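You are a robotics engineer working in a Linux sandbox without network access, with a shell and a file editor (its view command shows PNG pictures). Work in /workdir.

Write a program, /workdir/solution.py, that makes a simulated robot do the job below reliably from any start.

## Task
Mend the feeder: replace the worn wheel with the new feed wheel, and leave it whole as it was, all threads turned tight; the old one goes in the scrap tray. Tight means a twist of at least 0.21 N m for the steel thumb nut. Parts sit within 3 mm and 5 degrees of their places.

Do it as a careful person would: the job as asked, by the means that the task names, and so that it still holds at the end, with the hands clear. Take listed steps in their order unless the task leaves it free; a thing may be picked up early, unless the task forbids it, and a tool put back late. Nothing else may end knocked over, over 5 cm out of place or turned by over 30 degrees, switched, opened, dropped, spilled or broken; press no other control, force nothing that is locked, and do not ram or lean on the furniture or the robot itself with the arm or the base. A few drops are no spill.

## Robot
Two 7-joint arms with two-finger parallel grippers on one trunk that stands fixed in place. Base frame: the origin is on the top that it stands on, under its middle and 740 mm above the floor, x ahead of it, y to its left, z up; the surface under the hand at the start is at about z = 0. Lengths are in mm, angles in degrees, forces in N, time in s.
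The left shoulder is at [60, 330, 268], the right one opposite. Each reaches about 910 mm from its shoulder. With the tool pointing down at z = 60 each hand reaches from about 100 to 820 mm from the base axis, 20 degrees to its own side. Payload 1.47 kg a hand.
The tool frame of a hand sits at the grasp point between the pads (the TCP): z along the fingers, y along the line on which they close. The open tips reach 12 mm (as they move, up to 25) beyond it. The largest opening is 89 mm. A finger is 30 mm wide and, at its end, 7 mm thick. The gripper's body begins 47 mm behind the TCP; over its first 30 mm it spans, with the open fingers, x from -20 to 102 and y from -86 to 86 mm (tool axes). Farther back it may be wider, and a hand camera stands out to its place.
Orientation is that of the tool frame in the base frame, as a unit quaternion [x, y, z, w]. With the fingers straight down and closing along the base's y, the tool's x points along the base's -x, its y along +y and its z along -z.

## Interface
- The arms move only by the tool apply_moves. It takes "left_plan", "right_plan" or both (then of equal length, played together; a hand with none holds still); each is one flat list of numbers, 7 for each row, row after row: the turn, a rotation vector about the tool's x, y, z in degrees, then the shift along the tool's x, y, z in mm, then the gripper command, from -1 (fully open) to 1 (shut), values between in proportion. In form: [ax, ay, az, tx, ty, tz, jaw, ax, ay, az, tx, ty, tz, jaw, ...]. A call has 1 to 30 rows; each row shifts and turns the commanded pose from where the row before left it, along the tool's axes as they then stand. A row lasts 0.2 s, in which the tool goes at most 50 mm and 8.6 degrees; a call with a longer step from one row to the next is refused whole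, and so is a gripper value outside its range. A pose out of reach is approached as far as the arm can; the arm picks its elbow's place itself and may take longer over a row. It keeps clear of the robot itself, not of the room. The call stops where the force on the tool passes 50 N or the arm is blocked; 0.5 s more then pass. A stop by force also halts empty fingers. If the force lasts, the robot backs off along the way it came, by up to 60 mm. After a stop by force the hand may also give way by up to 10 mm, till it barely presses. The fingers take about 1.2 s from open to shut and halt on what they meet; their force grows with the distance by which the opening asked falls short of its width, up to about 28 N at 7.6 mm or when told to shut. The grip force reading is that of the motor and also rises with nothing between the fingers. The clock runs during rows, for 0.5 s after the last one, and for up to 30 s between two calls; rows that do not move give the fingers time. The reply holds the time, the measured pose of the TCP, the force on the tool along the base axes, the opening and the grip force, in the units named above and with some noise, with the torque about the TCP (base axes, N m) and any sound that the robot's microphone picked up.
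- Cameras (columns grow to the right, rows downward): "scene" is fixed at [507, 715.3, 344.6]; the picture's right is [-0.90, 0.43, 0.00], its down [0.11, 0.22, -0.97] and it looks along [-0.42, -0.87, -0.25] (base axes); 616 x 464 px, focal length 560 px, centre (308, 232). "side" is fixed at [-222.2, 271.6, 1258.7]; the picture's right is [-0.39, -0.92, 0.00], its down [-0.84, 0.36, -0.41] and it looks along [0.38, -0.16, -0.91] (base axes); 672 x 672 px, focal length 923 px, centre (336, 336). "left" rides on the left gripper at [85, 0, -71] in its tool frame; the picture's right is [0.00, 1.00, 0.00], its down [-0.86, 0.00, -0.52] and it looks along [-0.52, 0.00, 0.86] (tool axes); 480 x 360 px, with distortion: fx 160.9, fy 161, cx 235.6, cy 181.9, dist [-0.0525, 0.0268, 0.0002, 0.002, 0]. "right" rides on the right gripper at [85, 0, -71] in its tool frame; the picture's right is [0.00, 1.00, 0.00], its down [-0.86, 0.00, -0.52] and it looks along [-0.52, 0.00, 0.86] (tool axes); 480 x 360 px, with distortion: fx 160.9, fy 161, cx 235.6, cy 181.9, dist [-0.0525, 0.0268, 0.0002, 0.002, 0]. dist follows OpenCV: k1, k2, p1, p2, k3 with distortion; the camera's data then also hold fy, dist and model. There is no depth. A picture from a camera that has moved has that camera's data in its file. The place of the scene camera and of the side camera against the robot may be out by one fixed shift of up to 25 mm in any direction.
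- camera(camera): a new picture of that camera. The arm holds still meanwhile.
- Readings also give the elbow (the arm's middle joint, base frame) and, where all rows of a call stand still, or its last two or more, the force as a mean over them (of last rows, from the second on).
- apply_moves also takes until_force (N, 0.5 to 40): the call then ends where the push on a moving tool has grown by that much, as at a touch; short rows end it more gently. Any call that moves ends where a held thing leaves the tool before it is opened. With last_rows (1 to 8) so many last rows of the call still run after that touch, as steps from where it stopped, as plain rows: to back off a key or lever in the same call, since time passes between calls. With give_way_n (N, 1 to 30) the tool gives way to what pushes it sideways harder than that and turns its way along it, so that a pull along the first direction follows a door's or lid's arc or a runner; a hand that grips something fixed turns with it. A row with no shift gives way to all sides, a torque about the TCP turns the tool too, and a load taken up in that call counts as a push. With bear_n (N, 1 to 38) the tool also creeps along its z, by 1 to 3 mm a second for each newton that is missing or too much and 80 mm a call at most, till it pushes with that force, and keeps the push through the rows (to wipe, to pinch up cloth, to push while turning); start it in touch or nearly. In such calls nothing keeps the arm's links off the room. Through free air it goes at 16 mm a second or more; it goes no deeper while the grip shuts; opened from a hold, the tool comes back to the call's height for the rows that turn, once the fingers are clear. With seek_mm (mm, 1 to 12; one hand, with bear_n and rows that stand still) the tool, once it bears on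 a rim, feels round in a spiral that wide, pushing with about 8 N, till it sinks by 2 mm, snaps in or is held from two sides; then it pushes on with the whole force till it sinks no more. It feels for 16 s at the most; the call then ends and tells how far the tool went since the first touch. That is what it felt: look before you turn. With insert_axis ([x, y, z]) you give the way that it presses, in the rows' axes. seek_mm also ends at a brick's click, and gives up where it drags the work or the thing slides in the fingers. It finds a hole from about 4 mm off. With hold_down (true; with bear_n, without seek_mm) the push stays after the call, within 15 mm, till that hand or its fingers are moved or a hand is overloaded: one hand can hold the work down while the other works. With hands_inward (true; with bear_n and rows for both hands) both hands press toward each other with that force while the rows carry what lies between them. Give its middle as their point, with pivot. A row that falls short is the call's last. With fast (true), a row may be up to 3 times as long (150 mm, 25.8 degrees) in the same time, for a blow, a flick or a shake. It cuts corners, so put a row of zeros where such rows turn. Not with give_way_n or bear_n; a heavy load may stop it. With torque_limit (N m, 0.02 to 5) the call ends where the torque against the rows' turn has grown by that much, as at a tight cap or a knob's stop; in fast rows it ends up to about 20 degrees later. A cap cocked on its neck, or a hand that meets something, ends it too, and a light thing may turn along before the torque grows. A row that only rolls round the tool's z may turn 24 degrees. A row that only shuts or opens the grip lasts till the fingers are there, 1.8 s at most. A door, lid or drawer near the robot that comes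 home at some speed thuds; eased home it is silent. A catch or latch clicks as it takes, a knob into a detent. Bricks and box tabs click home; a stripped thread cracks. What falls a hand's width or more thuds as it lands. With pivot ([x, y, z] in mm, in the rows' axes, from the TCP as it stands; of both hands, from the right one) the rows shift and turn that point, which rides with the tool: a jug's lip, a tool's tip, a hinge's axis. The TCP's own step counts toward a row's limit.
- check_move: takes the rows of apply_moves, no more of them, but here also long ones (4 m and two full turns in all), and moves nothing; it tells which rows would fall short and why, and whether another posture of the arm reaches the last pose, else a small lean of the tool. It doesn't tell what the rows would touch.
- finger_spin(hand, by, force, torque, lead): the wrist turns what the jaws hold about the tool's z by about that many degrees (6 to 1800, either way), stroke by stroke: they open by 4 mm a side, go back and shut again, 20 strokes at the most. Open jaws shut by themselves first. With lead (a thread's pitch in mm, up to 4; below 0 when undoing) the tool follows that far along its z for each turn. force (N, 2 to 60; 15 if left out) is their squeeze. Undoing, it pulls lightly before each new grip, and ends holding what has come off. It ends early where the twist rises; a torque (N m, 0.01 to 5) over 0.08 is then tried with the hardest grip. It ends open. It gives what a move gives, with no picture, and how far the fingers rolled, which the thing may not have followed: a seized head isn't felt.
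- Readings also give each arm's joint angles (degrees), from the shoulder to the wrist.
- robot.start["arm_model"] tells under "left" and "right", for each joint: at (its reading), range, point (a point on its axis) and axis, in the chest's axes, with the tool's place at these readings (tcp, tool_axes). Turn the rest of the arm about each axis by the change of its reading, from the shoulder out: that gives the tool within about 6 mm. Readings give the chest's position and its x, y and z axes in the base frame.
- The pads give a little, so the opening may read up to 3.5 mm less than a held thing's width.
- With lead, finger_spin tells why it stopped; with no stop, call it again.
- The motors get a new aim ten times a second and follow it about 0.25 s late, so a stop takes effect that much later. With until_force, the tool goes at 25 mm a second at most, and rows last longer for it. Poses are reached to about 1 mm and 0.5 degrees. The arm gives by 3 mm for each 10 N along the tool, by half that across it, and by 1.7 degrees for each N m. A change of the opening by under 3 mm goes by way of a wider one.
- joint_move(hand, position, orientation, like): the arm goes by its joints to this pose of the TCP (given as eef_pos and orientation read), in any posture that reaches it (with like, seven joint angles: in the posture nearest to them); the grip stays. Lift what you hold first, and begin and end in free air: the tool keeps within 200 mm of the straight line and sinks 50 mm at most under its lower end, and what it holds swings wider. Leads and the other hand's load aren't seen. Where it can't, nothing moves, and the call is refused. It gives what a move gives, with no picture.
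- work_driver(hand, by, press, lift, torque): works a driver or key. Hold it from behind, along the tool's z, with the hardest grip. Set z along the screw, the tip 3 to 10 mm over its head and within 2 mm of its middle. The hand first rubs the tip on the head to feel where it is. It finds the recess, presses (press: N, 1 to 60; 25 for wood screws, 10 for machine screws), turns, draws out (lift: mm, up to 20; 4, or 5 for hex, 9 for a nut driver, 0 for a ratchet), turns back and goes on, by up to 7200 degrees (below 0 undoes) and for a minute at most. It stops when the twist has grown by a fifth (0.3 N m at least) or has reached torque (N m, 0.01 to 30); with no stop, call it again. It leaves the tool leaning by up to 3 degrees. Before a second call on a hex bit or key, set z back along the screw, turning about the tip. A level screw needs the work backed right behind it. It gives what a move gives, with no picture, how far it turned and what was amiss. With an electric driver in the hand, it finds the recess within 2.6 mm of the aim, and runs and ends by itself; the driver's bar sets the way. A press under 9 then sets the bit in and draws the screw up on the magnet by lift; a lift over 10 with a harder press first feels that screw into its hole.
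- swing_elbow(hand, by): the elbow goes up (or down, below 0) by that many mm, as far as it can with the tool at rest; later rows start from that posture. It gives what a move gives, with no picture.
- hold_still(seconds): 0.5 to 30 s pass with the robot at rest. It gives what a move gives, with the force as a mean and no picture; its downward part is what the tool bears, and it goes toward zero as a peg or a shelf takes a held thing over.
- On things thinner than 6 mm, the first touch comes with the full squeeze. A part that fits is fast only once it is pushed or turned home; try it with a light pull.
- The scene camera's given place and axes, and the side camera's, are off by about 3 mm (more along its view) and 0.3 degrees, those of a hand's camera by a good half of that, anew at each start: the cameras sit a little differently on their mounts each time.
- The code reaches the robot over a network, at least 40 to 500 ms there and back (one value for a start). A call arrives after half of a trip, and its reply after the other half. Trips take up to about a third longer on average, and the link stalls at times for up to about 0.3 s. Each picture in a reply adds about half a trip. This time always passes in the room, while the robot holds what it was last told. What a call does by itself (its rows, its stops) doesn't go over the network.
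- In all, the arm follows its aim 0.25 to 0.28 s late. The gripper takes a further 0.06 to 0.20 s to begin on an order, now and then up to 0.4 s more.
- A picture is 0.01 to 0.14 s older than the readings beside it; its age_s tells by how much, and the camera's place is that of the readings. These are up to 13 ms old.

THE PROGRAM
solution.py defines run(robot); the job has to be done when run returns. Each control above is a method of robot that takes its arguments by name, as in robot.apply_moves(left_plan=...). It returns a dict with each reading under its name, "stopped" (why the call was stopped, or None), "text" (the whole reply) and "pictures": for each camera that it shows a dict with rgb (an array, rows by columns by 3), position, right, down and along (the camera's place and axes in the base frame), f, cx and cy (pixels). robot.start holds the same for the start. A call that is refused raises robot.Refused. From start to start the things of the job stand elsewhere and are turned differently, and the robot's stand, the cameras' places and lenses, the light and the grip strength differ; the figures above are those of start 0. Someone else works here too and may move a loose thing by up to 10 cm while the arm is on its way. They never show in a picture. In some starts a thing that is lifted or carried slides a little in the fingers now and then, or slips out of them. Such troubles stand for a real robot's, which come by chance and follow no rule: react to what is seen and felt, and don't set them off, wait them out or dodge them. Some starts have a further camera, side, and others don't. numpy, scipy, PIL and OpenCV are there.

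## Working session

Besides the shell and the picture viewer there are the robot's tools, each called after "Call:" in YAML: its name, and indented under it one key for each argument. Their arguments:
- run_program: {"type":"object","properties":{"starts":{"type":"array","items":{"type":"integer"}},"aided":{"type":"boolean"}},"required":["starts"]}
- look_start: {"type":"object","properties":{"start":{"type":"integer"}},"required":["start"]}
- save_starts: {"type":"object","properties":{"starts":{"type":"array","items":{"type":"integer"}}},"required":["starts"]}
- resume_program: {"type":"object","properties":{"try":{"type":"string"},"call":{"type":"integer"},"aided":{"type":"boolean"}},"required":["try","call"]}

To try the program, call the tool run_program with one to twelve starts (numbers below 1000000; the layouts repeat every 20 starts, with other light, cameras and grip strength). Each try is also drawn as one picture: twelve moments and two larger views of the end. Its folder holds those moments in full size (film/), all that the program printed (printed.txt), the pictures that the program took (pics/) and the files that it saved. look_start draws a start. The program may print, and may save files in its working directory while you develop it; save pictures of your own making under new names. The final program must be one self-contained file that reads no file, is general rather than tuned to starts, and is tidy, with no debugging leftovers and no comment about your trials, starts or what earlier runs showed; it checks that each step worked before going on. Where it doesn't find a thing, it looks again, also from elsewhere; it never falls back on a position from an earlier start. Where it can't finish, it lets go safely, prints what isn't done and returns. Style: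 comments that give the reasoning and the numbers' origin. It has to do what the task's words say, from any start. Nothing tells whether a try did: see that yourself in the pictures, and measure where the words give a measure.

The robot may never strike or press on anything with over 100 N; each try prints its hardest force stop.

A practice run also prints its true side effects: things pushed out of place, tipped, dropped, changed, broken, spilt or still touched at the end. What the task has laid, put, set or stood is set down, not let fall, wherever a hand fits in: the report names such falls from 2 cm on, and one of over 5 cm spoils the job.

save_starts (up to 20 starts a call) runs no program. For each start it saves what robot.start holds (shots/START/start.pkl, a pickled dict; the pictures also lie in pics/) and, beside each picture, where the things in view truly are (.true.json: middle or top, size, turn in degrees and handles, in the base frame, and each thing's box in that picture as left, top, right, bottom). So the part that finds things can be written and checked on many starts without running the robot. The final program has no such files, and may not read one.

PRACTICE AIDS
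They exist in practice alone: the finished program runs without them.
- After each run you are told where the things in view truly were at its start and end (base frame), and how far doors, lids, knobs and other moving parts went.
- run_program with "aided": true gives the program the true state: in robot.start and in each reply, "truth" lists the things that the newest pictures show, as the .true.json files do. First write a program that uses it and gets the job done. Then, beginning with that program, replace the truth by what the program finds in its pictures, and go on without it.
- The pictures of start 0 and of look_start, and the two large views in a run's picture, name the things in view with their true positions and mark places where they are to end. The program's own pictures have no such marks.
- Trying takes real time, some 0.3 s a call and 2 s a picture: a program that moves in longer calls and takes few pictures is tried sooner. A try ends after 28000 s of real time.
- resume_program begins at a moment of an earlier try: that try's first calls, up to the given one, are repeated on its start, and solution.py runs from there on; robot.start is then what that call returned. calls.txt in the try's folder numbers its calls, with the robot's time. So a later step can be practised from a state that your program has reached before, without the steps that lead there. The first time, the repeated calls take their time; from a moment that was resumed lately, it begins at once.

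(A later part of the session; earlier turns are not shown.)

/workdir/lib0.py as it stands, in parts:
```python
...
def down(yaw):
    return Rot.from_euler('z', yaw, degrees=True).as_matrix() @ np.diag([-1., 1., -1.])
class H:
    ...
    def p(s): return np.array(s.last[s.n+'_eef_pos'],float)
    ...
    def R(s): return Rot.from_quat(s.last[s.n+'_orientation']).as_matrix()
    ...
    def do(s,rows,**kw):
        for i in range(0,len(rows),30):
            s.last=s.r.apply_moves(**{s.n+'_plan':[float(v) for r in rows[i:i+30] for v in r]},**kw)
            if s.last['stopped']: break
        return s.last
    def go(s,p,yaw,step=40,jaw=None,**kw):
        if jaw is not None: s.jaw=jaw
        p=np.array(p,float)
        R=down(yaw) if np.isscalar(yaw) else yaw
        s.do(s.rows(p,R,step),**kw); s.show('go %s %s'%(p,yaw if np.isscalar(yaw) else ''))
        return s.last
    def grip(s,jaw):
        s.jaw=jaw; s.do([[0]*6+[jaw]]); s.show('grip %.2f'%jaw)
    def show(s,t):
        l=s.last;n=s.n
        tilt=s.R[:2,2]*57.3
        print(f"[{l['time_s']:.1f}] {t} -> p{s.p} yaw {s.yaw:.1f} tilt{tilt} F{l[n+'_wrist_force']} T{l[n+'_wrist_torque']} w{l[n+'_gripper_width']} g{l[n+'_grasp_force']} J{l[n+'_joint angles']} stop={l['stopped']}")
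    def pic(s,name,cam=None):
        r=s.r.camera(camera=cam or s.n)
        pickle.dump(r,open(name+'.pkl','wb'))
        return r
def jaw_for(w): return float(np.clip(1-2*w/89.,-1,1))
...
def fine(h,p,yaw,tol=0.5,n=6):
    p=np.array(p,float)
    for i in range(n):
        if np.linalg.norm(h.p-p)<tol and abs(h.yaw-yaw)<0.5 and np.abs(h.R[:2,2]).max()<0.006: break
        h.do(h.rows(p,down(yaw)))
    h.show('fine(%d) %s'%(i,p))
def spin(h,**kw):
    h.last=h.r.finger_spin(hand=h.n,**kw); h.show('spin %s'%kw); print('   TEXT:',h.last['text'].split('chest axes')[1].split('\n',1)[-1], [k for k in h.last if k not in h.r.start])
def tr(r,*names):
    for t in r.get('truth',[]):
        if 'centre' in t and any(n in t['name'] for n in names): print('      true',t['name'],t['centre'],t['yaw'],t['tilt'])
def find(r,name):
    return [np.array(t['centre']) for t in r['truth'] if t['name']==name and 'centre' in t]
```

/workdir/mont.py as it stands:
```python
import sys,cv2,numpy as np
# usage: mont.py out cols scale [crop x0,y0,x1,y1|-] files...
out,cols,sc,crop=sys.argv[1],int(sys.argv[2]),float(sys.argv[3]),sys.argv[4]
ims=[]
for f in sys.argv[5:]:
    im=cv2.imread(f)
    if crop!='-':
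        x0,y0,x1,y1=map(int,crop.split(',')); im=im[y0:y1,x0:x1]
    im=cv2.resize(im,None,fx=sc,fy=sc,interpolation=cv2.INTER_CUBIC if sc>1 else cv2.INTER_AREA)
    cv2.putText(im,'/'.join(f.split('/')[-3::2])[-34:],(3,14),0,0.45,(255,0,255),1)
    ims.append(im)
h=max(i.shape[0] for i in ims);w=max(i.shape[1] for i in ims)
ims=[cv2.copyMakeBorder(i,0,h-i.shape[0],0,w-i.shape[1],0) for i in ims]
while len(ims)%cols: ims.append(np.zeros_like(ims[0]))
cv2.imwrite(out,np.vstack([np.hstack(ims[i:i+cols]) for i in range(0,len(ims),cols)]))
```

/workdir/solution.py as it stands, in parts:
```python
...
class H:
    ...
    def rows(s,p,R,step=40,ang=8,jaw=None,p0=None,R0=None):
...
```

```bash
cd /workdir; cut -c1-260 runs/004_start12/printed.txt | head -32; cat runs/004_start12/calls.txt | tr '\n' ';'; ls runs/004_start12/pics; python3 mont.py v/a.png 3 1.3 - $(ls runs/004_start12/pics/0[0-9][1-9]_left.png runs/004_start12/pics/0[1-9]0_left.png| sed -n '1p;2p;3p;8p;9p;10p')
```

```text
[3.0] go [ 389. -300.  330.] 0 -> p[ 388.8 -299.6  331. ] yaw -0.0 tilt[0. 0.] F[-0.2, 0.1, 0.5] T[0.03, 0.03, -0.01] w88.9 g0.1 J[13.2, -29.1, -6.0, 127.1, -3.0, 81.9, -171.7] stop=None
[5.5] go [243. 180. 330.] 0 -> p[242.  178.7 329.1] yaw -0.0 tilt[0.   0.11] F[0.6, 0.1, 0.2] T[0.0, -0.02, -0.03] w88.7 g0.1 J[-46.2, -78.3, 34.7, 133.6, 38.3, 116.2, 161.1] stop=None
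[7.3] go [212. 108. 150.] 0 -> p[212.3 109.9 150.8] yaw -0.0 tilt[-0.11  0.  ] F[0.5, -0.9, 1.1] T[0.06, -0.01, 0.01] w45.4 g0.1 J[-28.8, -100.0, 60.2, 154.2, 66.9, 111.9, 175.2] stop=None
[12.0] fine(5) [212. 108. 119.] -> p[212.5 108.5 119.8] yaw -0.0 tilt[-0.23  0.23] F[0.2, 0.3, 0.3] T[0.01, 0.01, 0.0] w45.4 g0.1 J[-28.9, -107.9, 65.7, 156.4, 74.6, 116.2, 175.0] stop=None
      true steel thumb nut [212.0, 252.0, 97.0] -90.0 0
      true steel thumb nut [212.0, 108.0, 97.0] -90.0 0
[57.0] spin {'by': -360, 'lead': -1.0} -> p[212.  107.8 121.2] yaw 179.9 tilt[0.11 0.34] F[-0.6, 0.7, -0.6] T[-0.02, -0.02, -0.02] w41.9 g0.0 J[5.7, -48.2, 52.7, 161.7, 42.4, 60.6, 22.5] stop=None
   TEXT: fingers rolled: -360.0
strokes: 4 ['left_mean force', 'right_mean force', 'fingers rolled', 'strokes']
      true steel thumb nut [212.0, 252.0, 97.0] -90.0 0
      true steel thumb nut [212.0, 108.0, 98.0] -90.0 0
[93.5] spin {'by': -360, 'lead': -1.0} -> p[212.1 107.8 122. ] yaw -179.7 tilt[-0.   0.8] F[0.1, -0.5, 0.1] T[0.02, 0.0, -0.02] w41.9 g0.1 J[17.4, -39.6, 41.3, 162.6, 30.6, 54.1, 32.3] stop=None
   TEXT: fingers rolled: -360.0
strokes: 4 ['left_mean force', 'right_mean force', 'fingers rolled', 'strokes']
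      true steel thumb nut [212.0, 252.0, 97.0] -90.0 0
      true steel thumb nut [212.0, 108.0, 100.0] -90.0 0
[130.3] spin {'by': -360, 'lead': -1.0} -> p[212.5 107.6 122.5] yaw -179.4 tilt[-0.01  1.26] F[-0.1, 0.4, 0.3] T[0.02, 0.03, -0.01] w41.9 g0.1 J[23.6, -36.5, 34.9, 162.8, 24.5, 52.2, 37.4] stop=None
   TEXT: fingers rolled: -360.0
strokes: 4 ['left_mean force', 'right_mean force', 'fingers rolled', 'strokes']
      true steel thumb nut [212.0, 252.0, 97.0] -90.0 0
      true steel thumb nut [212.0, 108.0, 101.0] -91.0 0
[166.9] spin {'by': -360, 'lead': -1.0} -> p[212.4 107.5 123.1] yaw -179.1 tilt[-0.01  1.49] F[0.4, -0.3, 0.2] T[0.01, 0.02, 0.05] w41.9 g0.0 J[26.9, -35.2, 31.4, 162.7, 21.4, 51.6, 40.3] stop=None
   TEXT: fingers rolled: -360.0
strokes: 4 ['left_mean force', 'right_mean force', 'fingers rolled', 'strokes']
      true steel thumb nut [212.0, 252.0, 97.0] -90.0 0
      true steel thumb nut [212.0, 108.0, 102.0] -92.0 0
[203.9] spin {'by': -360, 'lead': -1.0} -> p[211.6 107.2 123.6] yaw -178.5 tilt[-0.03  2.18] F[-0.2, -0.2, -0.1] T[0.02, 0.0, -0.02] w41.9 g0.0 J[28.3, -34.4, 30.2, 162.4, 19.5, 51.8, 42.5] stop=None
   TEXT: fingers rolled: -360.0
strokes: 4 ['left_mean force', 'right_mean force', 'fingers rolled', 'strokes']
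      true steel thumb nut [212.0, 252.0, 97.0] -90.0 0
      true steel thumb nut [212.0, 108.0, 103.0] -93.0 0
[242.4] spin {'by': -360, 'lead': -1.0} -> p[212.1 107.1 125.1] yaw -178.4 tilt[0.08 2.75] F[0.5, 0.6, 0.1] T[-0.02, 0.01, -0.02] w41.6 g0.0 J[27.0, -34.5, 31.5, 161.8, 19.8, 52.6, 42.5] stop=None
1 3.0 s apply_moves;2 5.5 s apply_moves;3 7.3 s apply_moves;4 8.1 s apply_moves;5 8.9 s apply_moves;6 9.7 s apply_moves;7 10.4 s apply_moves;8 11.2 s apply_moves;9 12.0 s apply_moves;10 12.1 s camera;11 57.0 s finger_spin;12 57.1 s camera;13 93.5 s finger_spin;14 93.6 s camera;15 130.3 s finger_spin;16 130.4 s camera;17 166.9 s finger_spin;18 167.0 s camera;19 203.9 s finger_spin;20 204.0 s camera;21 242.4 s finger_spin;22 242.5 s camera;23 251.3 s finger_spin;24 251.3 s camera;25 252.2 s apply_moves;26 252.3 s camera;27 252.4 s camera;28 252.5 s camera;000_left.json
000_left.png
000_right.json
000_right.png
000_scene.json
000_scene.png
000_side.json
000_side.png
012_left.json
012_left.png
015_left.json
015_left.png
018_left.json
018_left.png
021_left.json
021_left.png
024_left.json
024_left.png
027_left.json
027_left.png
030_left.json
030_left.png
032_left.json
032_left.png
034_left.json
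034_left.png
035_scene.json
035_scene.png
036_side.json
036_side.png
```

View /workdir/v/a.png

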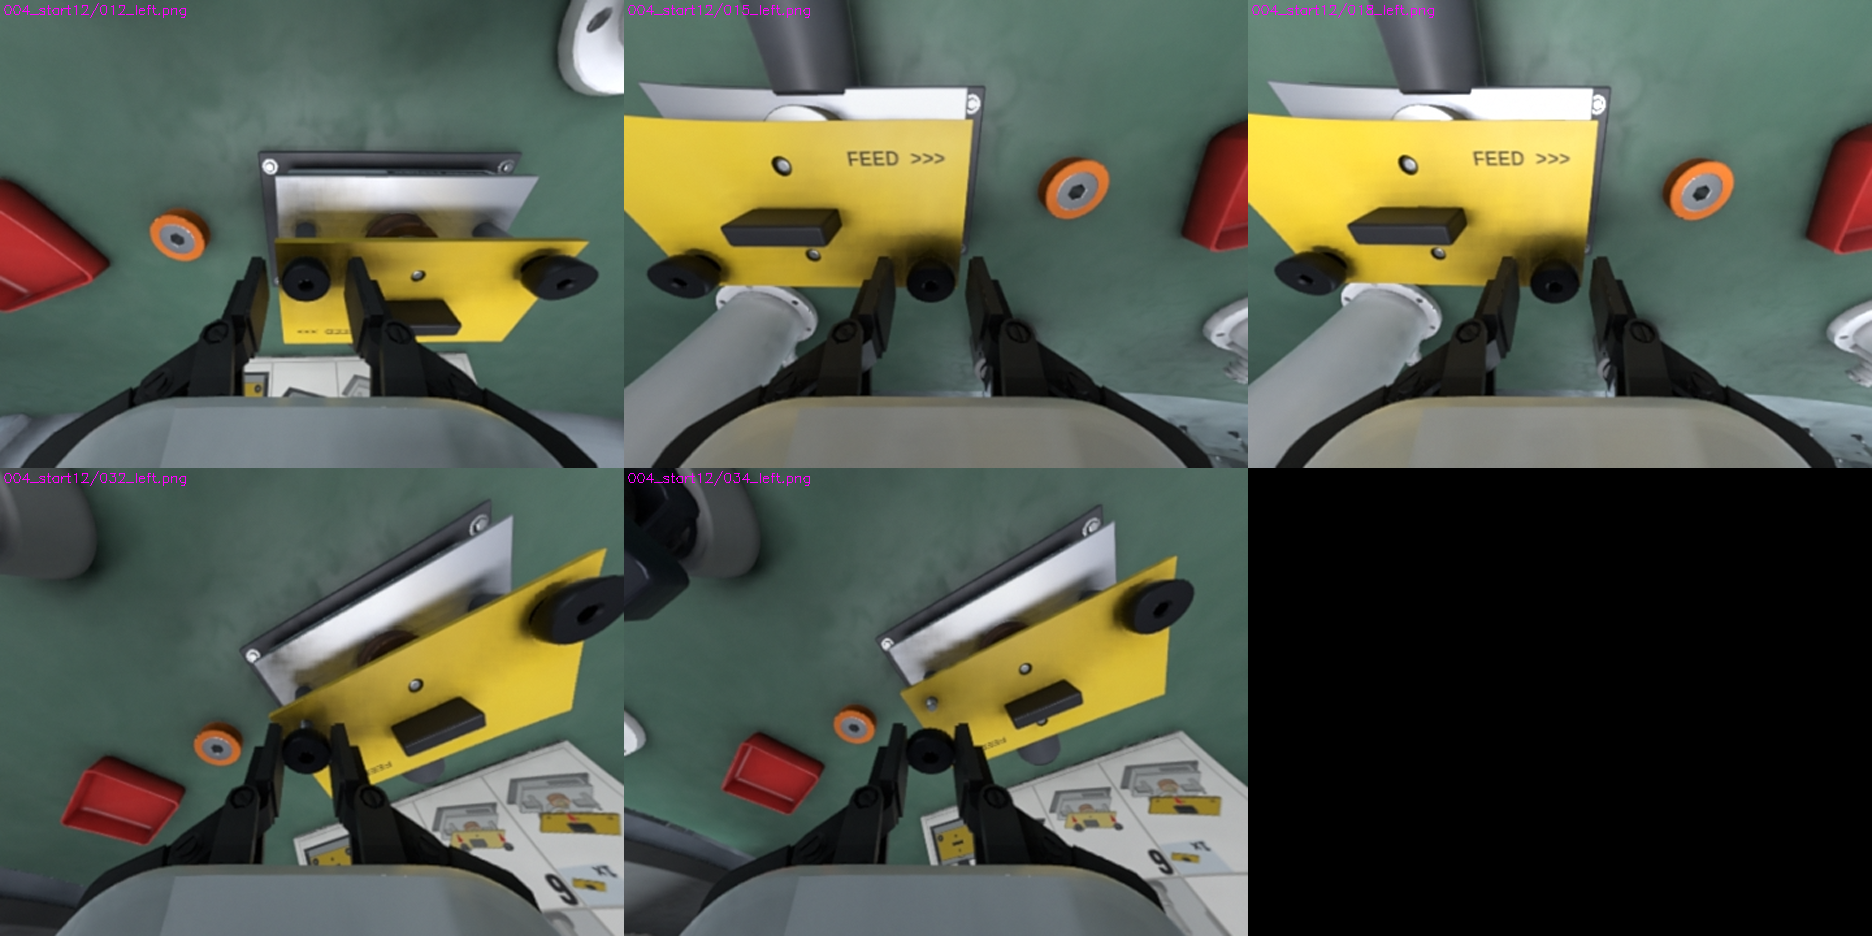

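```bash
cd /workdir; cat >> lib0.py <<'E'
def ready(h,p=(300,200,300),yaw=0):
    s=1 if h.n=='left' else -1
    az=np.degrees(np.arctan2(p[1]-330*s,p[0]-60))
    like=[-s*az,-30,0,130,0,80,-s*az-180+s*yaw]
    h.last=h.r.joint_move(hand=h.n,position=list(map(float,p)),orientation=list(Rot.from_matrix(down(yaw)).as_quat()),like=like); h.show('joint_move')
def setdown(h,xy,zt,yaw,w,ztravel=170):
    h.go([h.p[0],h.p[1],ztravel],h.yaw)
    h.go([xy[0],xy[1],ztravel],yaw)
    h.go([xy[0],xy[1],zt+6],yaw)
    h.do([[0,0,0,0,0,1,h.jaw]]*12,until_force=2.5); h.show('touch')
    h.grip(jaw_for(w))
    h.go([xy[0],xy[1],ztravel],yaw)
E
cat > e4.py <<'E'
def run(robot):
    L=H(robot,'left');R=H(robot,'right')
    R.go([389,-300,330],0)
    c=find(robot.start,'feeder cover')[0]
    ready(L,[c[0],c[1],300],90)
    for k,dy in enumerate((-72,72)):
        n=c+[-31,dy,0]
        L.go([n[0],n[1],150],90,jaw=jaw_for(45))
        fine(L,[n[0],n[1],118],90)
        spin(L,by=-1800,lead=-1.0)
        fine(L,[n[0],n[1],123],90)
        spin(L,by=-1800,lead=-1.0)
        L.jaw=1
        L.go(L.p+[0,0,30],L.yaw)
        tr(L.pic('n%d'%k),'nut')
        setdown(L,(320,420+70*k),29,90,45)
        tr(L.pic('m%d'%k),'nut')
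    L.go([c[0],c[1],160],90,jaw=jaw_for(30))
    L.pic('c0')
    fine(L,[c[0],c[1],117],90)
    L.grip(1); L.pic('c1')
    for i in range(4):
        L.do([[0,0,0,0,0,-1,1]]*4); L.show('lift')
    L.go([c[0],c[1],170],90)
    tr(L.pic('c2'),'cover','collar')
    L.pic('c3','scene')
    setdown(L,(230,560),33,90,30)
    tr(L.pic('c4'),'cover','collar')
    L.go([c[0],c[1],170],90,jaw=-1)
    tr(L.pic('o0'),'collar','worn')
    L.go([c[0]-23,c[1],130],0)
    L.pic('o1')
    L.go([c[0]+60,c[1],130],0)
    L.pic('o2')
    L.pic('o3','scene');L.pic('o4','side')
E
cat lib0.py e4.py > solution.py
```

```text
(no output)
```

Call:
run_program:
  starts: [0]
  aided: true

```text
start 0: the program ran to its end; ended at 224 s after 82 calls; force stops 0; side effects: none; picture: runs/005_start0/film.png
truly, at the start (base frame, mm): feeder cover middle [193.0, 130.0, 98.0], turned -90.0 degrees; feed wheel middle [303.0, 8.0, 9.0], turned -126.0 degrees; pinch roller middle [223.0, 130.0, 57.0], turned -90.0 degrees; brass collar middle [223.0, 130.0, 75.0], turned -90.0 degrees; steel thumb nut middle [162.0, 202.0, 97.0], turned -90.0 degrees; steel thumb nut middle [162.0, 58.0, 97.0], turned -90.0 degrees; worn wheel middle [170.0, 130.0, 57.0], turned -90.0 degrees; scrap tray top [258.0, -168.0, 4.0], turned -69.0 degrees; leaflet middle [493.0, 121.0, 133.0], turned -86.0 degrees; scrap tray middle [258.0, -168.0, 14.0], turned -69.0 degrees
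truly, at the end (base frame, mm): feeder cover middle [193.0, 130.0, 98.0], turned -90.0 degrees; feed wheel middle [303.0, 8.0, 9.0], turned -126.0 degrees; pinch roller middle [223.0, 130.0, 57.0], turned -90.0 degrees; brass collar middle [223.0, 130.0, 75.0], turned -90.0 degrees; steel thumb nut middle [162.0, 202.0, 97.0], turned -90.0 degrees; steel thumb nut middle [162.0, 58.0, 103.0], turned -68.0 degrees; scrap tray top [258.0, -168.0, 4.0], turned -69.0 degrees; leaflet middle [493.0, 121.0, 133.0], turned -86.0 degrees; scrap tray middle [258.0, -168.0, 14.0], turned -69.0 degrees
0.1, 0.6, -0.1] T[-0.02, 0.0, -0.01] w0.1 g21.9 J[-37.9, -102.8, 50.9, 161.9, 55.7, 113.5, 175.2] stop=None
[209.9] lift -> p[222.8 202.6 170.2] yaw 17.9 tilt[0.21 0.15] F[0.1, 1.0, 0.3] T[0.03, 0.01, -0.01] w0.1 g21.5 J[-38.3, -102.3, 50.1, 161.4, 54.9, 113.5, 175.1] stop=None
[210.8] go [193. 130. 170.] 90 -> p[222.8 202.7 170.1] yaw 17.9 tilt[0.21 0.15] F[0.1, -0.3, 0.8] T[-0.01, -0.01, -0.03] w0.1 g21.3 J[-38.3, -102.3, 50.1, 161.4, 54.9, 113.5, 175.1] stop=None
      true feeder cover [193.0, 130.0, 98.0] -90.0 0
      true brass collar [223.0, 130.0, 75.0] -90.0 0
[212.0] go [222.8 202.7 170. ] 17.945418223707843 -> p[222.8 202.6 170.1] yaw 17.9 tilt[0.21 0.15] F[-0.1, 0.5, -0.3] T[0.02, 0.03, -0.02] w0.1 g21.1 J[-38.3, -102.3, 50.1, 161.4, 54.9, 113.5, 175.1] stop=None
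[212.8] go [230. 560. 170.] 90 -> p[222.8 208.9 170.2] yaw 19.2 tilt[-0.21 -0.15] F[-0.6, -0.7, 0.1] T[0.0, -0.01, -0.01] w0.1 g21.1 J[-39.2, -101.7, 49.6, 161.9, 54.1, 113.3, 174.9] stop=None
[213.7] go [230. 560.  39.] 90 -> p[222.8 208.9 170.1] yaw 19.2 tilt[-0.32 -0.17] F[0.4, -0.3, -0.7] T[0.04, 0.02, 0.0] w0.1 g21.2 J[-39.2, -101.7, 49.6, 161.8, 54.1, 113.3, 175.0] stop=None
[216.7] touch -> p[222.1 209.7 159.2] yaw 19.2 tilt[-0.32 -0.17] F[-0.9, 0.2, -0.5] T[-0.01, -0.02, 0.01] w0.1 g21.6 J[-37.8, -102.8, 51.8, 163.4, 56.1, 113.0, 175.4] stop=None
[218.2] grip 0.33 -> p[222.1 209.7 159.2] yaw 19.2 tilt[-0.21 -0.15] F[-0.4, 0.3, 0.5] T[0.01, -0.01, 0.03] w30.1 g0.2 J[-37.9, -102.8, 51.8, 163.4, 56.1, 113.0, 175.4] stop=None
[219.0] go [230. 560. 170.] 90 -> p[221.9 218.5 160.2] yaw 21.2 tilt[-0.2  -0.15] F[0.5, -0.5, 0.4] T[0.01, 0.02, -0.03] w30.1 g0.1 J[-39.4, -103.5, 50.8, 164.1, 55.1, 113.4, 175.2] stop=None
      true feeder cover [193.0, 130.0, 98.0] -90.0 0
      true brass collar [223.0, 130.0, 75.0] -90.0 0
[220.5] go [193. 130. 170.] 90 -> p[221.9 218.4 160.1] yaw 21.2 tilt[-0.2  -0.15] F[-0.1, 0.3, -0.5] T[0.01, 0.0, 0.01] w88.6 g0.1 J[-39.4, -103.4, 50.8, 164.0, 55.1, 113.4, 175.2] stop=None
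      true brass collar [223.0, 130.0, 75.0] -90.0 0
      true worn wheel [170.0, 130.0, 57.0] -90.0 0
[222.0] go [170. 130. 130.] 0 -> p[177.3 140.3 133.2] yaw 2.1 tilt[-0.46  0.34] F[0.2, -0.2, -0.2] T[0.01, 0.0, 0.02] w88.6 g0.1 J[-25.2, -115.6, 58.8, 161.7, 67.7, 124.3, 175.3] stop=None
[223.2] go [253. 130. 130.] 0 -> p[234.1 133.6 130.2] yaw 0.7 tilt[-0.23 -0.12] F[0.1, -0.4, -0.5] T[0.03, 0.04, -0.02] w88.6 g0.0 J[-32.5, -100.7, 64.1, 157.2, 69.9, 109.9, 170.0] stop=None
```

```bash
cd /workdir; cut -c1-250 $(ls -d runs/*/ | tail -1)/printed.txt
```

```text
[2.8] go [ 389. -300.  330.] 0 -> p[ 389.  -299.5  330.3] yaw -0.0 tilt[0. 0.] F[-0.1, -0.4, 0.5] T[-0.03, -0.02, -0.03] w88.6 g0.2 J[26.0, -30.3, -15.6, 127.0, -7.9, 82.4, -166.6] stop=None
[5.6] joint_move -> p[193.5 129.7 299.4] yaw 89.8 tilt[0.24 0.08] F[0.6, 0.0, 0.8] T[0.03, 0.0, 0.0] w89.0 g0.1 J[55.4, -48.4, 0.7, 143.9, 0.3, 84.4, -34.4] stop=None
[7.2] go [162.  58. 150.] 90 -> p[162.4  56.1 149.2] yaw 90.1 tilt[-0.24  0.08] F[-1.0, -0.2, 0.0] T[-0.03, 0.01, 0.01] w45.1 g0.1 J[58.8, -30.1, 10.8, 158.0, 7.0, 52.0, -26.0] stop=None
[12.2] fine(5) [162.  58. 118.] -> p[161.8  58.3 117.9] yaw 90.2 tilt[0.16 0.  ] F[0.9, 0.1, 0.0] T[-0.02, -0.02, 0.0] w45.1 g0.0 J[58.7, -26.6, 11.6, 161.5, 7.3, 44.8, -25.9] stop=None
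[78.7] spin {'by': -1800, 'lead': -1.0} -> p[161.9  58.  119.8] yaw -50.1 tilt[-0.21  0.1 ] F[0.2, -0.6, 0.5] T[0.03, 0.01, 0.01] w41.7 g0.1 J[14.8, -43.7, 56.4, 158.2, 42.7, 58.3, 166.0] stop=None
   TEXT: fingers rolled: -940.0
strokes: 6 ['left_mean force', 'right_mean force', 'fingers rolled', 'strokes']
[84.8] fine(5) [162.  58. 123.] -> p[167.2  62.  123.8] yaw -9.9 tilt[-0.89  0.31] F[-0.9, 0.6, 0.4] T[0.03, -0.01, 0.04] w44.5 g0.1 J[-25.4, -115.4, 63.0, 151.7, 78.6, 125.8, 175.5] stop=None
[158.6] spin {'by': -1800, 'lead': -1.0} -> p[162.1  58.3 130.1] yaw -29.4 tilt[-0.95 -0.46] F[0.8, 0.1, 0.9] T[-0.01, -0.01, 0.01] w41.9 g0.1 J[0.2, -64.2, 64.4, 155.3, 57.5, 77.3, 173.4] stop=None
   TEXT: fingers rolled: -880.0
strokes: 6 ['left_mean force', 'right_mean force', 'fingers rolled', 'strokes']
[159.9] go [162.1  58.3 160.1] -29.430062723645456 -> p[162.2  58.5 159.3] yaw -29.4 tilt[0.14 0.08] F[0.4, 0.6, 0.2] T[0.02, 0.01, -0.03] w4.3 g1.5 J[0.9, -65.7, 59.6, 152.8, 52.6, 81.0, 175.0] stop=None
      true steel thumb nut [162.0, 202.0, 97.0] -90.0 0
      true steel thumb nut [162.0, 58.0, 103.0] -68.0 0
[160.9] go [162.2  58.5 170. ] -29.434522450322504 -> p[162.1  58.9 170.8] yaw -29.4 tilt[0.14 0.08] F[-0.5, 0.0, 0.8] T[0.01, 0.01, -0.04] w0.3 g22.2 J[-0.4, -67.6, 58.1, 151.6, 52.0, 84.0, 174.3] stop=None
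[163.0] go [320. 420. 170.] 90 -> p[225.  200.8 168.3] yaw 17.5 tilt[-0.08 -0.24] F[0.3, 0.0, -0.3] T[-0.01, 0.03, 0.0] w0.3 g21.9 J[-38.1, -101.0, 50.8, 161.3, 55.5, 112.6, 175.0] stop=None
[163.8] go [320. 420.  35.] 90 -> p[225.  200.6 168.3] yaw 17.9 tilt[-0.21 -0.15] F[-0.9, 0.1, 0.1] T[-0.01, 0.03, 0.03] w0.3 g21.3 J[-38.1, -101.1, 50.9, 161.3, 55.5, 112.6, 175.5] stop=None
[166.9] touch -> p[223.3 201.  158. ] yaw 17.9 tilt[-0.21 -0.15] F[0.3, 0.9, -0.7] T[0.01, 0.04, -0.05] w0.3 g22.2 J[-37.1, -102.9, 52.8, 162.7, 57.5, 113.0, 175.7] stop=None
[168.5] grip -0.01 -> p[223.3 201.1 157.9] yaw 17.9 tilt[-0.21 -0.15] F[-0.1, -0.1, -0.5] T[0.01, -0.01, 0.01] w45.4 g0.0 J[-37.1, -102.9, 52.8, 162.7, 57.5, 113.0, 175.7] stop=None
[169.4] go [320. 420. 170.] 90 -> p[223.3 201.1 157.9] yaw 17.9 tilt[-0.21 -0.15] F[0.2, -0.8, 0.4] T[0.02, 0.03, -0.05] w45.4 g0.0 J[-37.1, -102.9, 52.8, 162.7, 57.5, 113.0, 175.7] stop=None
      true steel thumb nut [162.0, 202.0, 97.0] -90.0 0
      true steel thumb nut [162.0, 58.0, 103.0] -68.0 0
[170.4] go [162. 202. 150.] 90 -> p[223.3 201.1 157.9] yaw 17.9 tilt[-0.21 -0.15] F[0.5, -0.4, -0.4] T[0.0, -0.01, 0.02] w45.4 g0.1 J[-37.1, -102.9, 52.8, 162.8, 57.5, 113.0, 175.7] stop=None
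[175.4] fine(5) [162. 202. 118.] -> p[223.3 201.1 157.9] yaw 17.9 tilt[-0.21 -0.15] F[-0.5, 1.0, -0.1] T[0.02, 0.01, 0.0] w45.4 g0.1 J[-37.1, -102.9, 52.8, 162.7, 57.5, 113.0, 175.7] stop=None
[178.2] spin {'by': -1800, 'lead': -1.0} -> p[223.3 201.1 157.9] yaw 17.9 tilt[-0.21 -0.15] F[0.1, 0.6, 0.1] T[-0.01, 0.02, 0.02] w0.2 g21.3 J[-37.1, -102.9, 52.8, 162.8, 57.5, 113.0, 175.7] stop=the jaws are shut, and hold nothing
   TEXT: fingers rolled: 0.0
strokes: 0
stopped: the jaws are shut, and hold nothing ['left_mean force', 'right_mean force', 'fingers rolled', 'strokes']
[183.7] fine(5) [162. 202. 123.] -> p[223.3 201.1 157.8] yaw 17.9 tilt[-0.21 -0.15] F[-0.2, -0.1, -0.3] T[0.02, 0.0, 0.0] w45.1 g0.1 J[-37.1, -102.9, 52.8, 162.8, 57.5, 113.0, 175.7] stop=None
[186.8] spin {'by': -1800, 'lead': -1.0} -> p[223.3 201.1 157.8] yaw 17.9 tilt[-0.21 -0.15] F[-0.3, 0.7, 0.7] T[-0.01, 0.02, 0.03] w0.4 g22.8 J[-37.1, -102.9, 52.8, 162.8, 57.5, 113.0, 175.7] stop=the jaws are shut, and hold nothing
   TEXT: fingers rolled: 0.0
strokes: 0
stopped: the jaws are shut, and hold nothing ['left_mean force', 'right_mean force', 'fingers rolled', 'strokes']
[187.7] go [223.3 201.1 187.8] 17.945418223707843 -> p[223.1 201.1 187.7] yaw 17.9 tilt[ 0.02 -0.11] F[-0.6, -0.1, -0.3] T[0.0, 0.01, -0.01] w0.4 g23.2 J[-39.1, -99.1, 47.0, 159.0, 51.7, 112.8, 175.3] stop=None
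      true steel thumb nut [162.0, 202.0, 97.0] -90.0 0
      true steel thumb nut [162.0, 58.0, 103.0] -68.0 0
[188.7] go [223.1 201.1 170. ] 17.94527087463428 -> p[222.4 201.5 168.8] yaw 17.9 tilt[0.21 0.15] F[-0.2, 0.6, -0.2] T[0.0, -0.01, 0.03] w0.4 g22.9 J[-37.7, -102.1, 50.5, 161.5, 55.2, 113.1, 175.6] stop=None
[189.6] go [320. 490. 170.] 90 -> p[223.  202.4 168.9] yaw 17.9 tilt[0.21 0.15] F[-0.1, 0.8, -0.8] T[0.0, 0.01, 0.0] w0.4 g22.6 J[-37.8, -102.0, 50.4, 161.6, 55.1, 113.0, 175.4] stop=None
[190.4] go [320. 490.  35.] 90 -> p[223.  202.4 168.9] yaw 17.9 tilt[0.21 0.15] F[-0.7, -0.1, 0.0] T[0.0, 0.04, 0.01] w0.4 g22.9 J[-37.8, -102.0, 50.4, 161.6, 55.1, 113.0, 175.4] stop=None
[193.5] touch -> p[223.2 202.3 158.1] yaw 17.9 tilt[0.21 0.15] F[0.5, -0.1, -0.7] T[0.0, 0.0, 0.0] w0.4 g22.5 J[-37.2, -103.7, 52.7, 162.9, 57.4, 113.4, 175.5] stop=None
[194.9] grip -0.01 -> p[223.2 202.3 158. ] yaw 17.9 tilt[0.21 0.15] F[0.0, 0.1, -0.1] T[0.03, 0.02, 0.01] w45.5 g0.0 J[-37.2, -103.7, 52.7, 162.9, 57.4, 113.4, 175.5] stop=None
[195.7] go [320. 490. 170.] 90 -> p[223.2 202.3 158. ] yaw 17.9 tilt[0.21 0.15] F[0.8, -0.2, -0.7] T[0.01, 0.0, 0.02] w45.5 g0.1 J[-37.2, -103.7, 52.7, 162.9, 57.4, 113.4, 175.5] stop=None
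      true steel thumb nut [162.0, 202.0, 97.0] -90.0 0
      true steel thumb nut [162.0, 58.0, 103.0] -68.0 0
[197.3] go [193. 130. 160.] 90 -> p[223.2 202.3 158. ] yaw 17.9 tilt[0.21 0.15] F[0.0, 0.2, -0.8] T[0.04, 0.02, 0.01] w30.0 g0.1 J[-37.1, -103.7, 52.7, 162.9, 57.4, 113.4, 175.5] stop=None
[202.5] fine(5) [193. 130. 117.] -> p[223.2 202.3 158. ] yaw 17.9 tilt[0.21 0.15] F[-0.5, -0.2, 0.2] T[0.01, 0.01, -0.02] w30.0 g0.0 J[-37.1, -103.7, 52.7, 162.9, 57.4, 113.4, 175.5] stop=None
[204.0] grip 1.00 -> p[223.2 202.3 157.9] yaw 17.9 tilt[0.21 0.15] F[0.4, -0.5, 0.9] T[-0.04, 0.01, -0.01] w0.1 g21.2 J[-37.1, -103.7, 52.7, 162.9, 57.4, 113.4, 175.5] stop=None
[205.7] lift -> p[223.1 202.1 161. ] yaw 17.9 tilt[0.21 0.15] F[-0.1, -0.5, 0.6] T[0.0, 0.02, 0.01] w0.1 g21.3 J[-37.5, -103.3, 52.1, 162.5, 56.9, 113.4, 175.4] stop=None
[207.1] lift -> p[223.2 202.2 163.7] yaw 17.9 tilt[0.21 0.15] F[-0.6, 0.9, -0.3] T[0.01, 0.0, 0.0] w0.1 g21.1 J[-37.8, -103.0, 51.5, 162.1, 56.3, 113.4, 175.3] stop=None
[208.5] lift -> p[222.5 202.6 166.5] yaw 17.9 tilt[0.21 0.15] F[0.1, 0.6, -0.1] T[-0.02, 0.0, -0.01] w0.1 g21.9 J[-37.9, -102.8, 50.9, 161.9, 55.7, 113.5, 175.2] stop=None
[209.9] lift -> p[222.8 202.6 170.2] yaw 17.9 tilt[0.21 0.15] F[0.1, 1.0, 0.3] T[0.03, 0.01, -0.01] w0.1 g21.5 J[-38.3, -102.3, 50.1, 161.4, 54.9, 113.5, 175.1] stop=None
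[210.8] go [193. 130. 170.] 90 -> p[222.8 202.7 170.1] yaw 17.9 tilt[0.21 0.15] F[0.1, -0.3, 0.8] T[-0.01, -0.01, -0.03] w0.1 g21.3 J[-38.3, -102.3, 50.1, 161.4, 54.9, 113.5, 175.1] stop=None
      true feeder cover [193.0, 130.0, 98.0] -90.0 0
      true brass collar [223.0, 130.0, 75.0] -90.0 0
[212.0] go [222.8 202.7 170. ] 17.945418223707843 -> p[222.8 202.6 170.1] yaw 17.9 tilt[0.21 0.15] F[-0.1, 0.5, -0.3] T[0.02, 0.03, -0.02] w0.1 g21.1 J[-38.3, -102.3, 50.1, 161.4, 54.9, 113.5, 175.1] stop=None
[212.8] go [230. 560. 170.] 90 -> p[222.8 208.9 170.2] yaw 19.2 tilt[-0.21 -0.15] F[-0.6, -0.7, 0.1] T[0.0, -0.01, -0.01] w0.1 g21.1 J[-39.2, -101.7, 49.6, 161.9, 54.1, 113.3, 174.9] stop=None
[213.7] go [230. 560.  39.] 90 -> p[222.8 208.9 170.1] yaw 19.2 tilt[-0.32 -0.17] F[0.4, -0.3, -0.7] T[0.04, 0.02, 0.0] w0.1 g21.2 J[-39.2, -101.7, 49.6, 161.8, 54.1, 113.3, 175.0] stop=None
[216.7] touch -> p[222.1 209.7 159.2] yaw 19.2 tilt[-0.32 -0.17] F[-0.9, 0.2, -0.5] T[-0.01, -0.02, 0.01] w0.1 g21.6 J[-37.8, -102.8, 51.8, 163.4, 56.1, 113.0, 175.4] stop=None
[218.2] grip 0.33 -> p[222.1 209.7 159.2] yaw 19.2 tilt[-0.21 -0.15] F[-0.4, 0.3, 0.5] T[0.01, -0.01, 0.03] w30.1 g0.2 J[-37.9, -102.8, 51.8, 163.4, 56.1, 113.0, 175.4] stop=None
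[219.0] go [230. 560. 170.] 90 -> p[221.9 218.5 160.2] yaw 21.2 tilt[-0.2  -0.15] F[0.5, -0.5, 0.4] T[0.01, 0.02, -0.03] w30.1 g0.1 J[-39.4, -103.5, 50.8, 164.1, 55.1, 113.4, 175.2] stop=None
      true feeder cover [193.0, 130.0, 98.0] -90.0 0
      true brass collar [223.0, 130.0, 75.0] -90.0 0
[220.5] go [193. 130. 170.] 90 -> p[221.9 218.4 160.1] yaw 21.2 tilt[-0.2  -0.15] F[-0.1, 0.3, -0.5] T[0.01, 0.0, 0.01] w88.6 g0.1 J[-39.4, -103.4, 50.8, 164.0, 55.1, 113.4, 175.2] stop=None
      true brass collar [223.0, 130.0, 75.0] -90.0 0
      true worn wheel [170.0, 130.0, 57.0] -90.0 0
[222.0] go [170. 130. 130.] 0 -> p[177.3 140.3 133.2] yaw 2.1 tilt[-0.46  0.34] F[0.2, -0.2, -0.2] T[0.01, 0.0, 0.02] w88.6 g0.1 J[-25.2, -115.6, 58.8, 161.7, 67.7, 124.3, 175.3] stop=None
[223.2] go [253. 130. 130.] 0 -> p[234.1 133.6 130.2] yaw 0.7 tilt[-0.23 -0.12] F[0.1, -0.4, -0.5] T[0.03, 0.04, -0.02] w88.6 g0.0 J[-32.5, -100.7, 64.1, 157.2, 69.9, 109.9, 170.0] stop=None
```

```bash
cd /workdir; cat > lib1.py <<'E'
import numpy as np, cv2, pickle, time
from scipy.spatial.transform import Rotation as Rot
np.set_printoptions(precision=2, suppress=True, linewidth=200)
def wrap(a): return (a+180.)%360.-180.
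def frame(psi,pitch=0.):
    return Rot.from_euler('z',psi,degrees=True).as_matrix()@np.diag([1.,-1,-1])@Rot.from_euler('y',pitch,degrees=True).as_matrix()
def jaw_for(w): return float(np.clip(1-2*w/89.,-1,1))
def tip(w): return float(np.interp(w,[0,10,22,28,40,52,60,70,89],[24.3,25.1,25.4,25.1,24.3,22.7,21.2,18.8,12.4]))
class A:
    def __init__(s,robot,n):
        s.r=robot;s.n=n;s.sg=1 if n=='left' else -1;s.last=robot.start
        s.jaw=jaw_for(s.w) if s.last[n+'_grasp_force']<10 else 1.
        s.sync()
    def sync(s):
        s.cp=s.p; s.cR=s.R
    p=property(lambda s:np.array(s.last[s.n+'_eef_pos'],float))
    R=property(lambda s:Rot.from_quat(s.last[s.n+'_orientation']).as_matrix())
    w=property(lambda s:s.last[s.n+'_gripper_width'])
    F=property(lambda s:np.array(s.last[s.n+'_wrist_force']))
    T=property(lambda s:np.array(s.last[s.n+'_wrist_torque']))
    def hp(s,R):
        psi=np.degrees(np.arctan2(R[0,1],-R[1,1]))
        z=Rot.from_euler('z',-psi,degrees=True).as_matrix()@R[:,2]
        return psi,np.degrees(np.arctan2(z[0],-z[2]))
    psi=property(lambda s:s.hp(s.R)[0])
    def az(s,p): return np.degrees(np.arctan2(p[1]-330*s.sg,p[0]-60))
    def plan(s,wps,step=40,ang=8):
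        p0,R0=s.cp,s.cR;rows=[]
        for p,psi,pitch in wps:
            p=np.array(p,float)
            ps0,pi0=s.hp(R0)
            turn=wrap(psi-s.az(p))+s.az(p)-wrap(ps0-s.az(p0))-s.az(p0)
            d=np.linalg.norm(p-p0)
            n=max(1,int(np.ceil(max(d/step,np.hypot(turn,pitch-pi0)/ang))))
            pa,Ra=p0,R0
            for i in range(1,n+1):
                pb=p0+(p-p0)*i/n;Rb=frame(ps0+turn*i/n,pi0+(pitch-pi0)*i/n)
                rows.append([*Rot.from_matrix(Ra.T@Rb).as_rotvec(degrees=True),*(Ra.T@(pb-pa)),s.jaw])
                pa,Ra=pb,Rb
            p0,R0=pa,Ra
        return rows
    def do(s,rows,tag=None,**kw):
        for i in range(0,len(rows),30):
            part=rows[i:i+30]
            s.last=s.r.apply_moves(**{s.n+'_plan':[float(v) for r in part for v in r]},**kw)
            for r in part:
                s.cp=s.cp+s.cR@np.array(r[3:6],float); s.cR=s.cR@Rot.from_rotvec(r[:3],degrees=True).as_matrix()
            s.jaw=part[-1][6]
            if s.last['stopped'] or 'bear_n' in kw or 'give_way_n' in kw: s.sync(); break
            if np.linalg.norm(s.cp-s.p)>8: print('SHORT',s.cp,s.last['text'].split('chest axes')[1]); s.sync(); break
        if tag: s.show(tag)
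        return s.last
    def go(s,p,psi,pitch=0,step=40,w=None,tag='go',**kw):
        if w is not None: s.jaw=jaw_for(w)
        return s.do(s.plan([(p,psi,pitch)],step),tag,**kw)
    def dz(s,d,step=20,tag='dz',**kw):
        n=int(np.ceil(abs(d)/step)); v=s.cR.T@np.array([0,0,d/n])
        return s.do([[0,0,0,*v,s.jaw]]*n,tag,**kw)
    def fine(s,p,psi,tol=.4,n=5):
        p=np.array(p,float)
        s.go(p,psi,tag=None)
        for i in range(n):
            e=p-s.p
            if np.abs(e[:2]).max()<tol and abs(e[2])<1: break
            s.do([[0,0,0,*(s.cR.T@e*.7),s.jaw]])
        s.show('fine%d'%i)
    def grip(s,w,tag='grip'):
        s.do([[0]*6+[jaw_for(w)]],tag)
    def still(s,t=1.,tag='still'):
        s.last=s.r.hold_still(seconds=t); s.show(tag)
    def jm(s,p,psi):
        az=s.az(p)
        like=[-s.sg*az,-30,0,130,0,80,s.sg*wrap(psi-az)]
        s.last=s.r.joint_move(hand=s.n,position=list(map(float,p)),orientation=list(Rot.from_matrix(frame(psi)).as_quat()),like=like)
        s.cp=np.array(p,float);s.cR=frame(psi);s.show('jm')
    def show(s,t):
        l=s.last;n=s.n
        print(f"[{l['time_s']:.1f}] {t} p{s.p} e{s.p-s.cp} psi {s.psi:.1f} tl{s.R[:2,2]*57.3} F{s.F} T{s.T} w{s.w} g{l[n+'_grasp_force']} J{l[n+'_joint angles']}"+(f" STOP={l['stopped']}" if l['stopped'] else '')+''.join(f' {k}={l[k]}' for k in l if k not in KEYS))
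    def pic(s,name,cam=None):
        r=s.r.camera(camera=cam or s.n)
        r['pose']=(s.p,s.R,s.w)
        pickle.dump(r,open(name+'.pkl','wb'))
        return r
KEYS={'stopped','text','time_s','chest position','chest axes','pictures','truth','arm_model'}|{h+k for h in('left','right') for k in ('_eef_pos','_orientation','_wrist_force','_wrist_torque','_gripper_width','_grasp_force','_joint angles','_elbow'," joints allow a turn about the tool's z of",'_mean force')}
def tr(r,*names):
    print('      true',[(t['name'][-6:],t['centre'],t['yaw'],t['tilt']) for t in r.get('truth',[]) if 'centre' in t and any(n in t['name'] for n in names)])
def find(r,name):
    return [np.array(t['centre']) for t in r['truth'] if t['name']==name and 'centre' in t]
def roll(h,deg,lead=0.,jaw=None,step=24):
    n=int(np.ceil(abs(deg)/step))
    return [[0,0,deg/n,0,0,lead*deg/360/n,h.jaw if jaw is None else jaw]]*n
def setdown(h,xy,zt,psi,w,ztravel=170):
    h.do(h.plan([([h.cp[0],h.cp[1],ztravel],h.psi,0),([xy[0],xy[1],ztravel],psi,0),([xy[0],xy[1],zt+6],psi,0)]),'carry')
    h.dz(-12,2,'touch',until_force=2.5)
    h.grip(w)
    h.go([xy[0],xy[1],ztravel],psi)
E
cat > e5.py <<'E'
def run(robot):
    L=A(robot,'left');R=A(robot,'right')
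    R.go([389,-300,330],180)
    c=find(robot.start,'feeder cover')[0]
    L.jm([c[0],c[1],300],-90)
    for k,dy in enumerate((-72,72)):
        n=c+[-31,dy,0]
        az=L.az(n)
        L.go([n[0],n[1],150],az-120,w=38)
        L.fine([n[0],n[1],118],az-120)
        for i in range(14):
            L.grip(0,None)
            L.do(roll(L,-240,1.),'turn')
            if i>=8:
                L.dz(1.5,tag='pull')
                if L.F[2]>-2: break
                L.dz(-1.5,tag=None)
            L.do([[0]*6+[jaw_for(36)]]+roll(L,240,jaw=jaw_for(36)))
        L.dz(30)
        tr(L.pic('n%d'%k),'nut')
        setdown(L,(320,420+70*k),29,-90,45)
        tr(L.pic('m%d'%k),'nut')
    L.go([c[0],c[1],160],-90,w=30)
    L.pic('c0')
    L.fine([c[0],c[1],117],-90)
    L.grip(0); L.pic('c1')
    for i in range(4): L.dz(4,2,'lift')
    L.go([c[0],c[1],170],-90)
    tr(L.pic('c2'),'cover','collar')
    L.pic('c3','scene')
    setdown(L,(230,560),33,-90,30)
    tr(L.pic('c4'),'cover','collar')
    L.go([c[0],c[1],170],-90,w=89)
    tr(L.pic('o0'),'collar','worn')
    L.go([c[0]-23,c[1],130],180)
    L.pic('o1')
    L.go([c[0]+60,c[1],130],180)
    L.pic('o2')
    L.pic('o3','scene');L.pic('o4','side')
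E
cat lib1.py e5.py > solution.py
```

```text
(no output)
```

Call:
run_program:
  starts: [12]
  aided: true

```text
start 12: the program ran to its end; ended at 215 s after 120 calls; force stops 0; side effects: none; picture: runs/006_start12/film.png
truly, at the start (base frame, mm): feeder cover middle [243.0, 180.0, 98.0], turned -90.0 degrees; feed wheel middle [236.0, -18.0, 9.0], turned 19.0 degrees; pinch roller middle [273.0, 180.0, 57.0], turned -90.0 degrees; steel thumb nut middle [212.0, 252.0, 97.0], turned -90.0 degrees; steel thumb nut middle [212.0, 108.0, 97.0], turned -90.0 degrees; worn wheel middle [220.0, 180.0, 57.0], turned -90.0 degrees; scrap tray top [253.0, -194.0, 4.0], turned -68.0 degrees; leaflet middle [562.0, 158.0, 133.0], turned -89.0 degrees; scrap tray middle [253.0, -194.0, 14.0], turned -68.0 degrees
truly, at the end (base frame, mm): feeder cover middle [228.0, 559.0, 14.0], turned -90.0 degrees; feed wheel middle [236.0, -18.0, 9.0], turned 19.0 degrees; pinch roller middle [273.0, 180.0, 57.0], turned -90.0 degrees; brass collar middle [220.0, 180.0, 75.0], turned -90.0 degrees; brass collar middle [273.0, 180.0, 75.0], turned -90.0 degrees; steel thumb nut middle [320.0, 490.0, 8.0], turned -68.0 degrees; steel thumb nut middle [320.0, 420.0, 8.0], turned -7.0 degrees; worn wheel middle [220.0, 180.0, 57.0], turned -90.0 degrees; scrap tray top [253.0, -194.0, 4.0], turned -68.0 degrees; leaflet middle [562.0, 158.0, 133.0], turned -89.0 degrees; scrap tray middle [253.0, -194.0, 14.0], turned -68.0 degrees
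04 -0.25  0.06] w11.9 g27.4 J[49.9, -42.9, -12.1, 170.0, -10.9, 52.2, -42.4]
[197.6] lift p[244.6 179.3 127.7] e[ 0.2  -0.63 -1.51] psi -90.0 tl[ 0.57 -0.08] F[ 6.3  0.3 -4. ] T[ 0.01 -0.26  0.01] w11.9 g27.7 J[50.0, -43.3, -12.0, 169.6, -10.7, 53.0, -42.4]
[198.6] lift p[242.  179.7 132.3] e[-2.4  -0.23 -0.91] psi -90.2 tl[-0.   -0.16] F[ 0.  -0.7 -2.1] T[ 0.01 -0.02  0.01] w11.9 g27.2 J[50.3, -44.1, -12.0, 169.1, -10.2, 54.7, -42.7]
[199.5] go p[241.4 179.9 170. ] e[-1.6 -0.1  0. ] psi -90.2 tl[ 0.08 -0.08] F[ 0.2  0.5 -1.3] T[ 0.01 -0.03  0.01] w11.9 g28.2 J[50.5, -48.3, -10.6, 164.7, -8.9, 63.3, -42.7]
      true [(' cover', [238.0, 179.0, 150.0], -90.0, 1)]
[203.4] carry p[230.  559.6  39.5] e[ 0.  -0.4  0.5] psi -90.2 tl[ 0.08 -0.08] F[-0.3 -0.5 -1.7] T[0.02 0.01 0.02] w11.9 g27.7 J[20.8, -68.2, -85.6, 159.1, -77.7, 71.2, -91.5]
[204.8] touch p[230.3 559.6  33.9] e[0. 0. 0.] psi -90.2 tl[ 0.08 -0.08] F[-1.  -0.4 -2.1] T[-0.02 -0.05  0.  ] w11.9 g27.8 J[21.4, -67.9, -87.0, 159.0, -78.9, 70.4, -91.1] STOP=stopped in row 5 (left hand): the force on the tool changed by as much as was asked; the commanded pose now lies on the row's line, as far along as the tool got stopped in row 5 (left hand)=the force on the tool changed by as much as was asked; the commanded pose now lies on the row's line, as far along as the tool got
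[206.2] grip p[230.3 559.6  33.8] e[ 0.   0.  -0.1] psi -90.2 tl[ 0.08 -0.08] F[-0.5 -1.1  0.2] T[-0.02 -0.01  0.02] w29.8 g0.0 J[21.4, -67.8, -87.0, 159.0, -78.9, 70.4, -91.1]
[207.6] go p[229.6 559.8 170.1] e[-0.4 -0.2  0.1] psi -90.2 tl[0.24 0.08] F[-0.5 -0.2  0.4] T[-0.03 -0.02 -0.01] w29.8 g0.1 J[17.1, -70.9, -58.2, 152.2, -53.6, 86.5, -96.5]
      true [(' cover', [228.0, 559.0, 14.0], -90.0, 0), ('collar', [220.0, 180.0, 75.0], -90.0, 0), ('collar', [273.0, 180.0, 75.0], -90.0, 0)]
[210.3] go p[243.7 180.3 168.2] e[ 0.7  0.3 -1.8] psi -90.0 tl[0.16 0.49] F[0.2 0.2 0.2] T[0.02 0.02 0.  ] w88.9 g0.2 J[49.8, -47.1, -10.1, 164.4, -8.8, 62.9, -43.0]
      true [('collar', [220.0, 180.0, 75.0], -90.0, 0), ('collar', [273.0, 180.0, 75.0], -90.0, 0), (' wheel', [220.0, 180.0, 57.0], -90.0, 0)]
[213.4] go p[219.6 180.2 129.1] e[-0.4  0.2 -0.9] psi 179.8 tl[0.   0.23] F[-0.1 -0.9  0.3] T[ 0.01 -0.02  0.  ] w88.9 g0.0 J[69.8, -53.6, -29.9, 170.9, -27.2, 61.8, -115.4]
[214.8] go p[303.1 180.9 128.2] e[ 0.1  0.9 -1.8] psi 180.0 tl[-0.23  0.23] F[ 0.2 -0.2 -0.5] T[ 0.02  0.03 -0.01] w88.9 g0.0 J[71.4, -36.6, -41.6, 159.7, -29.5, 53.5, -125.3]
```

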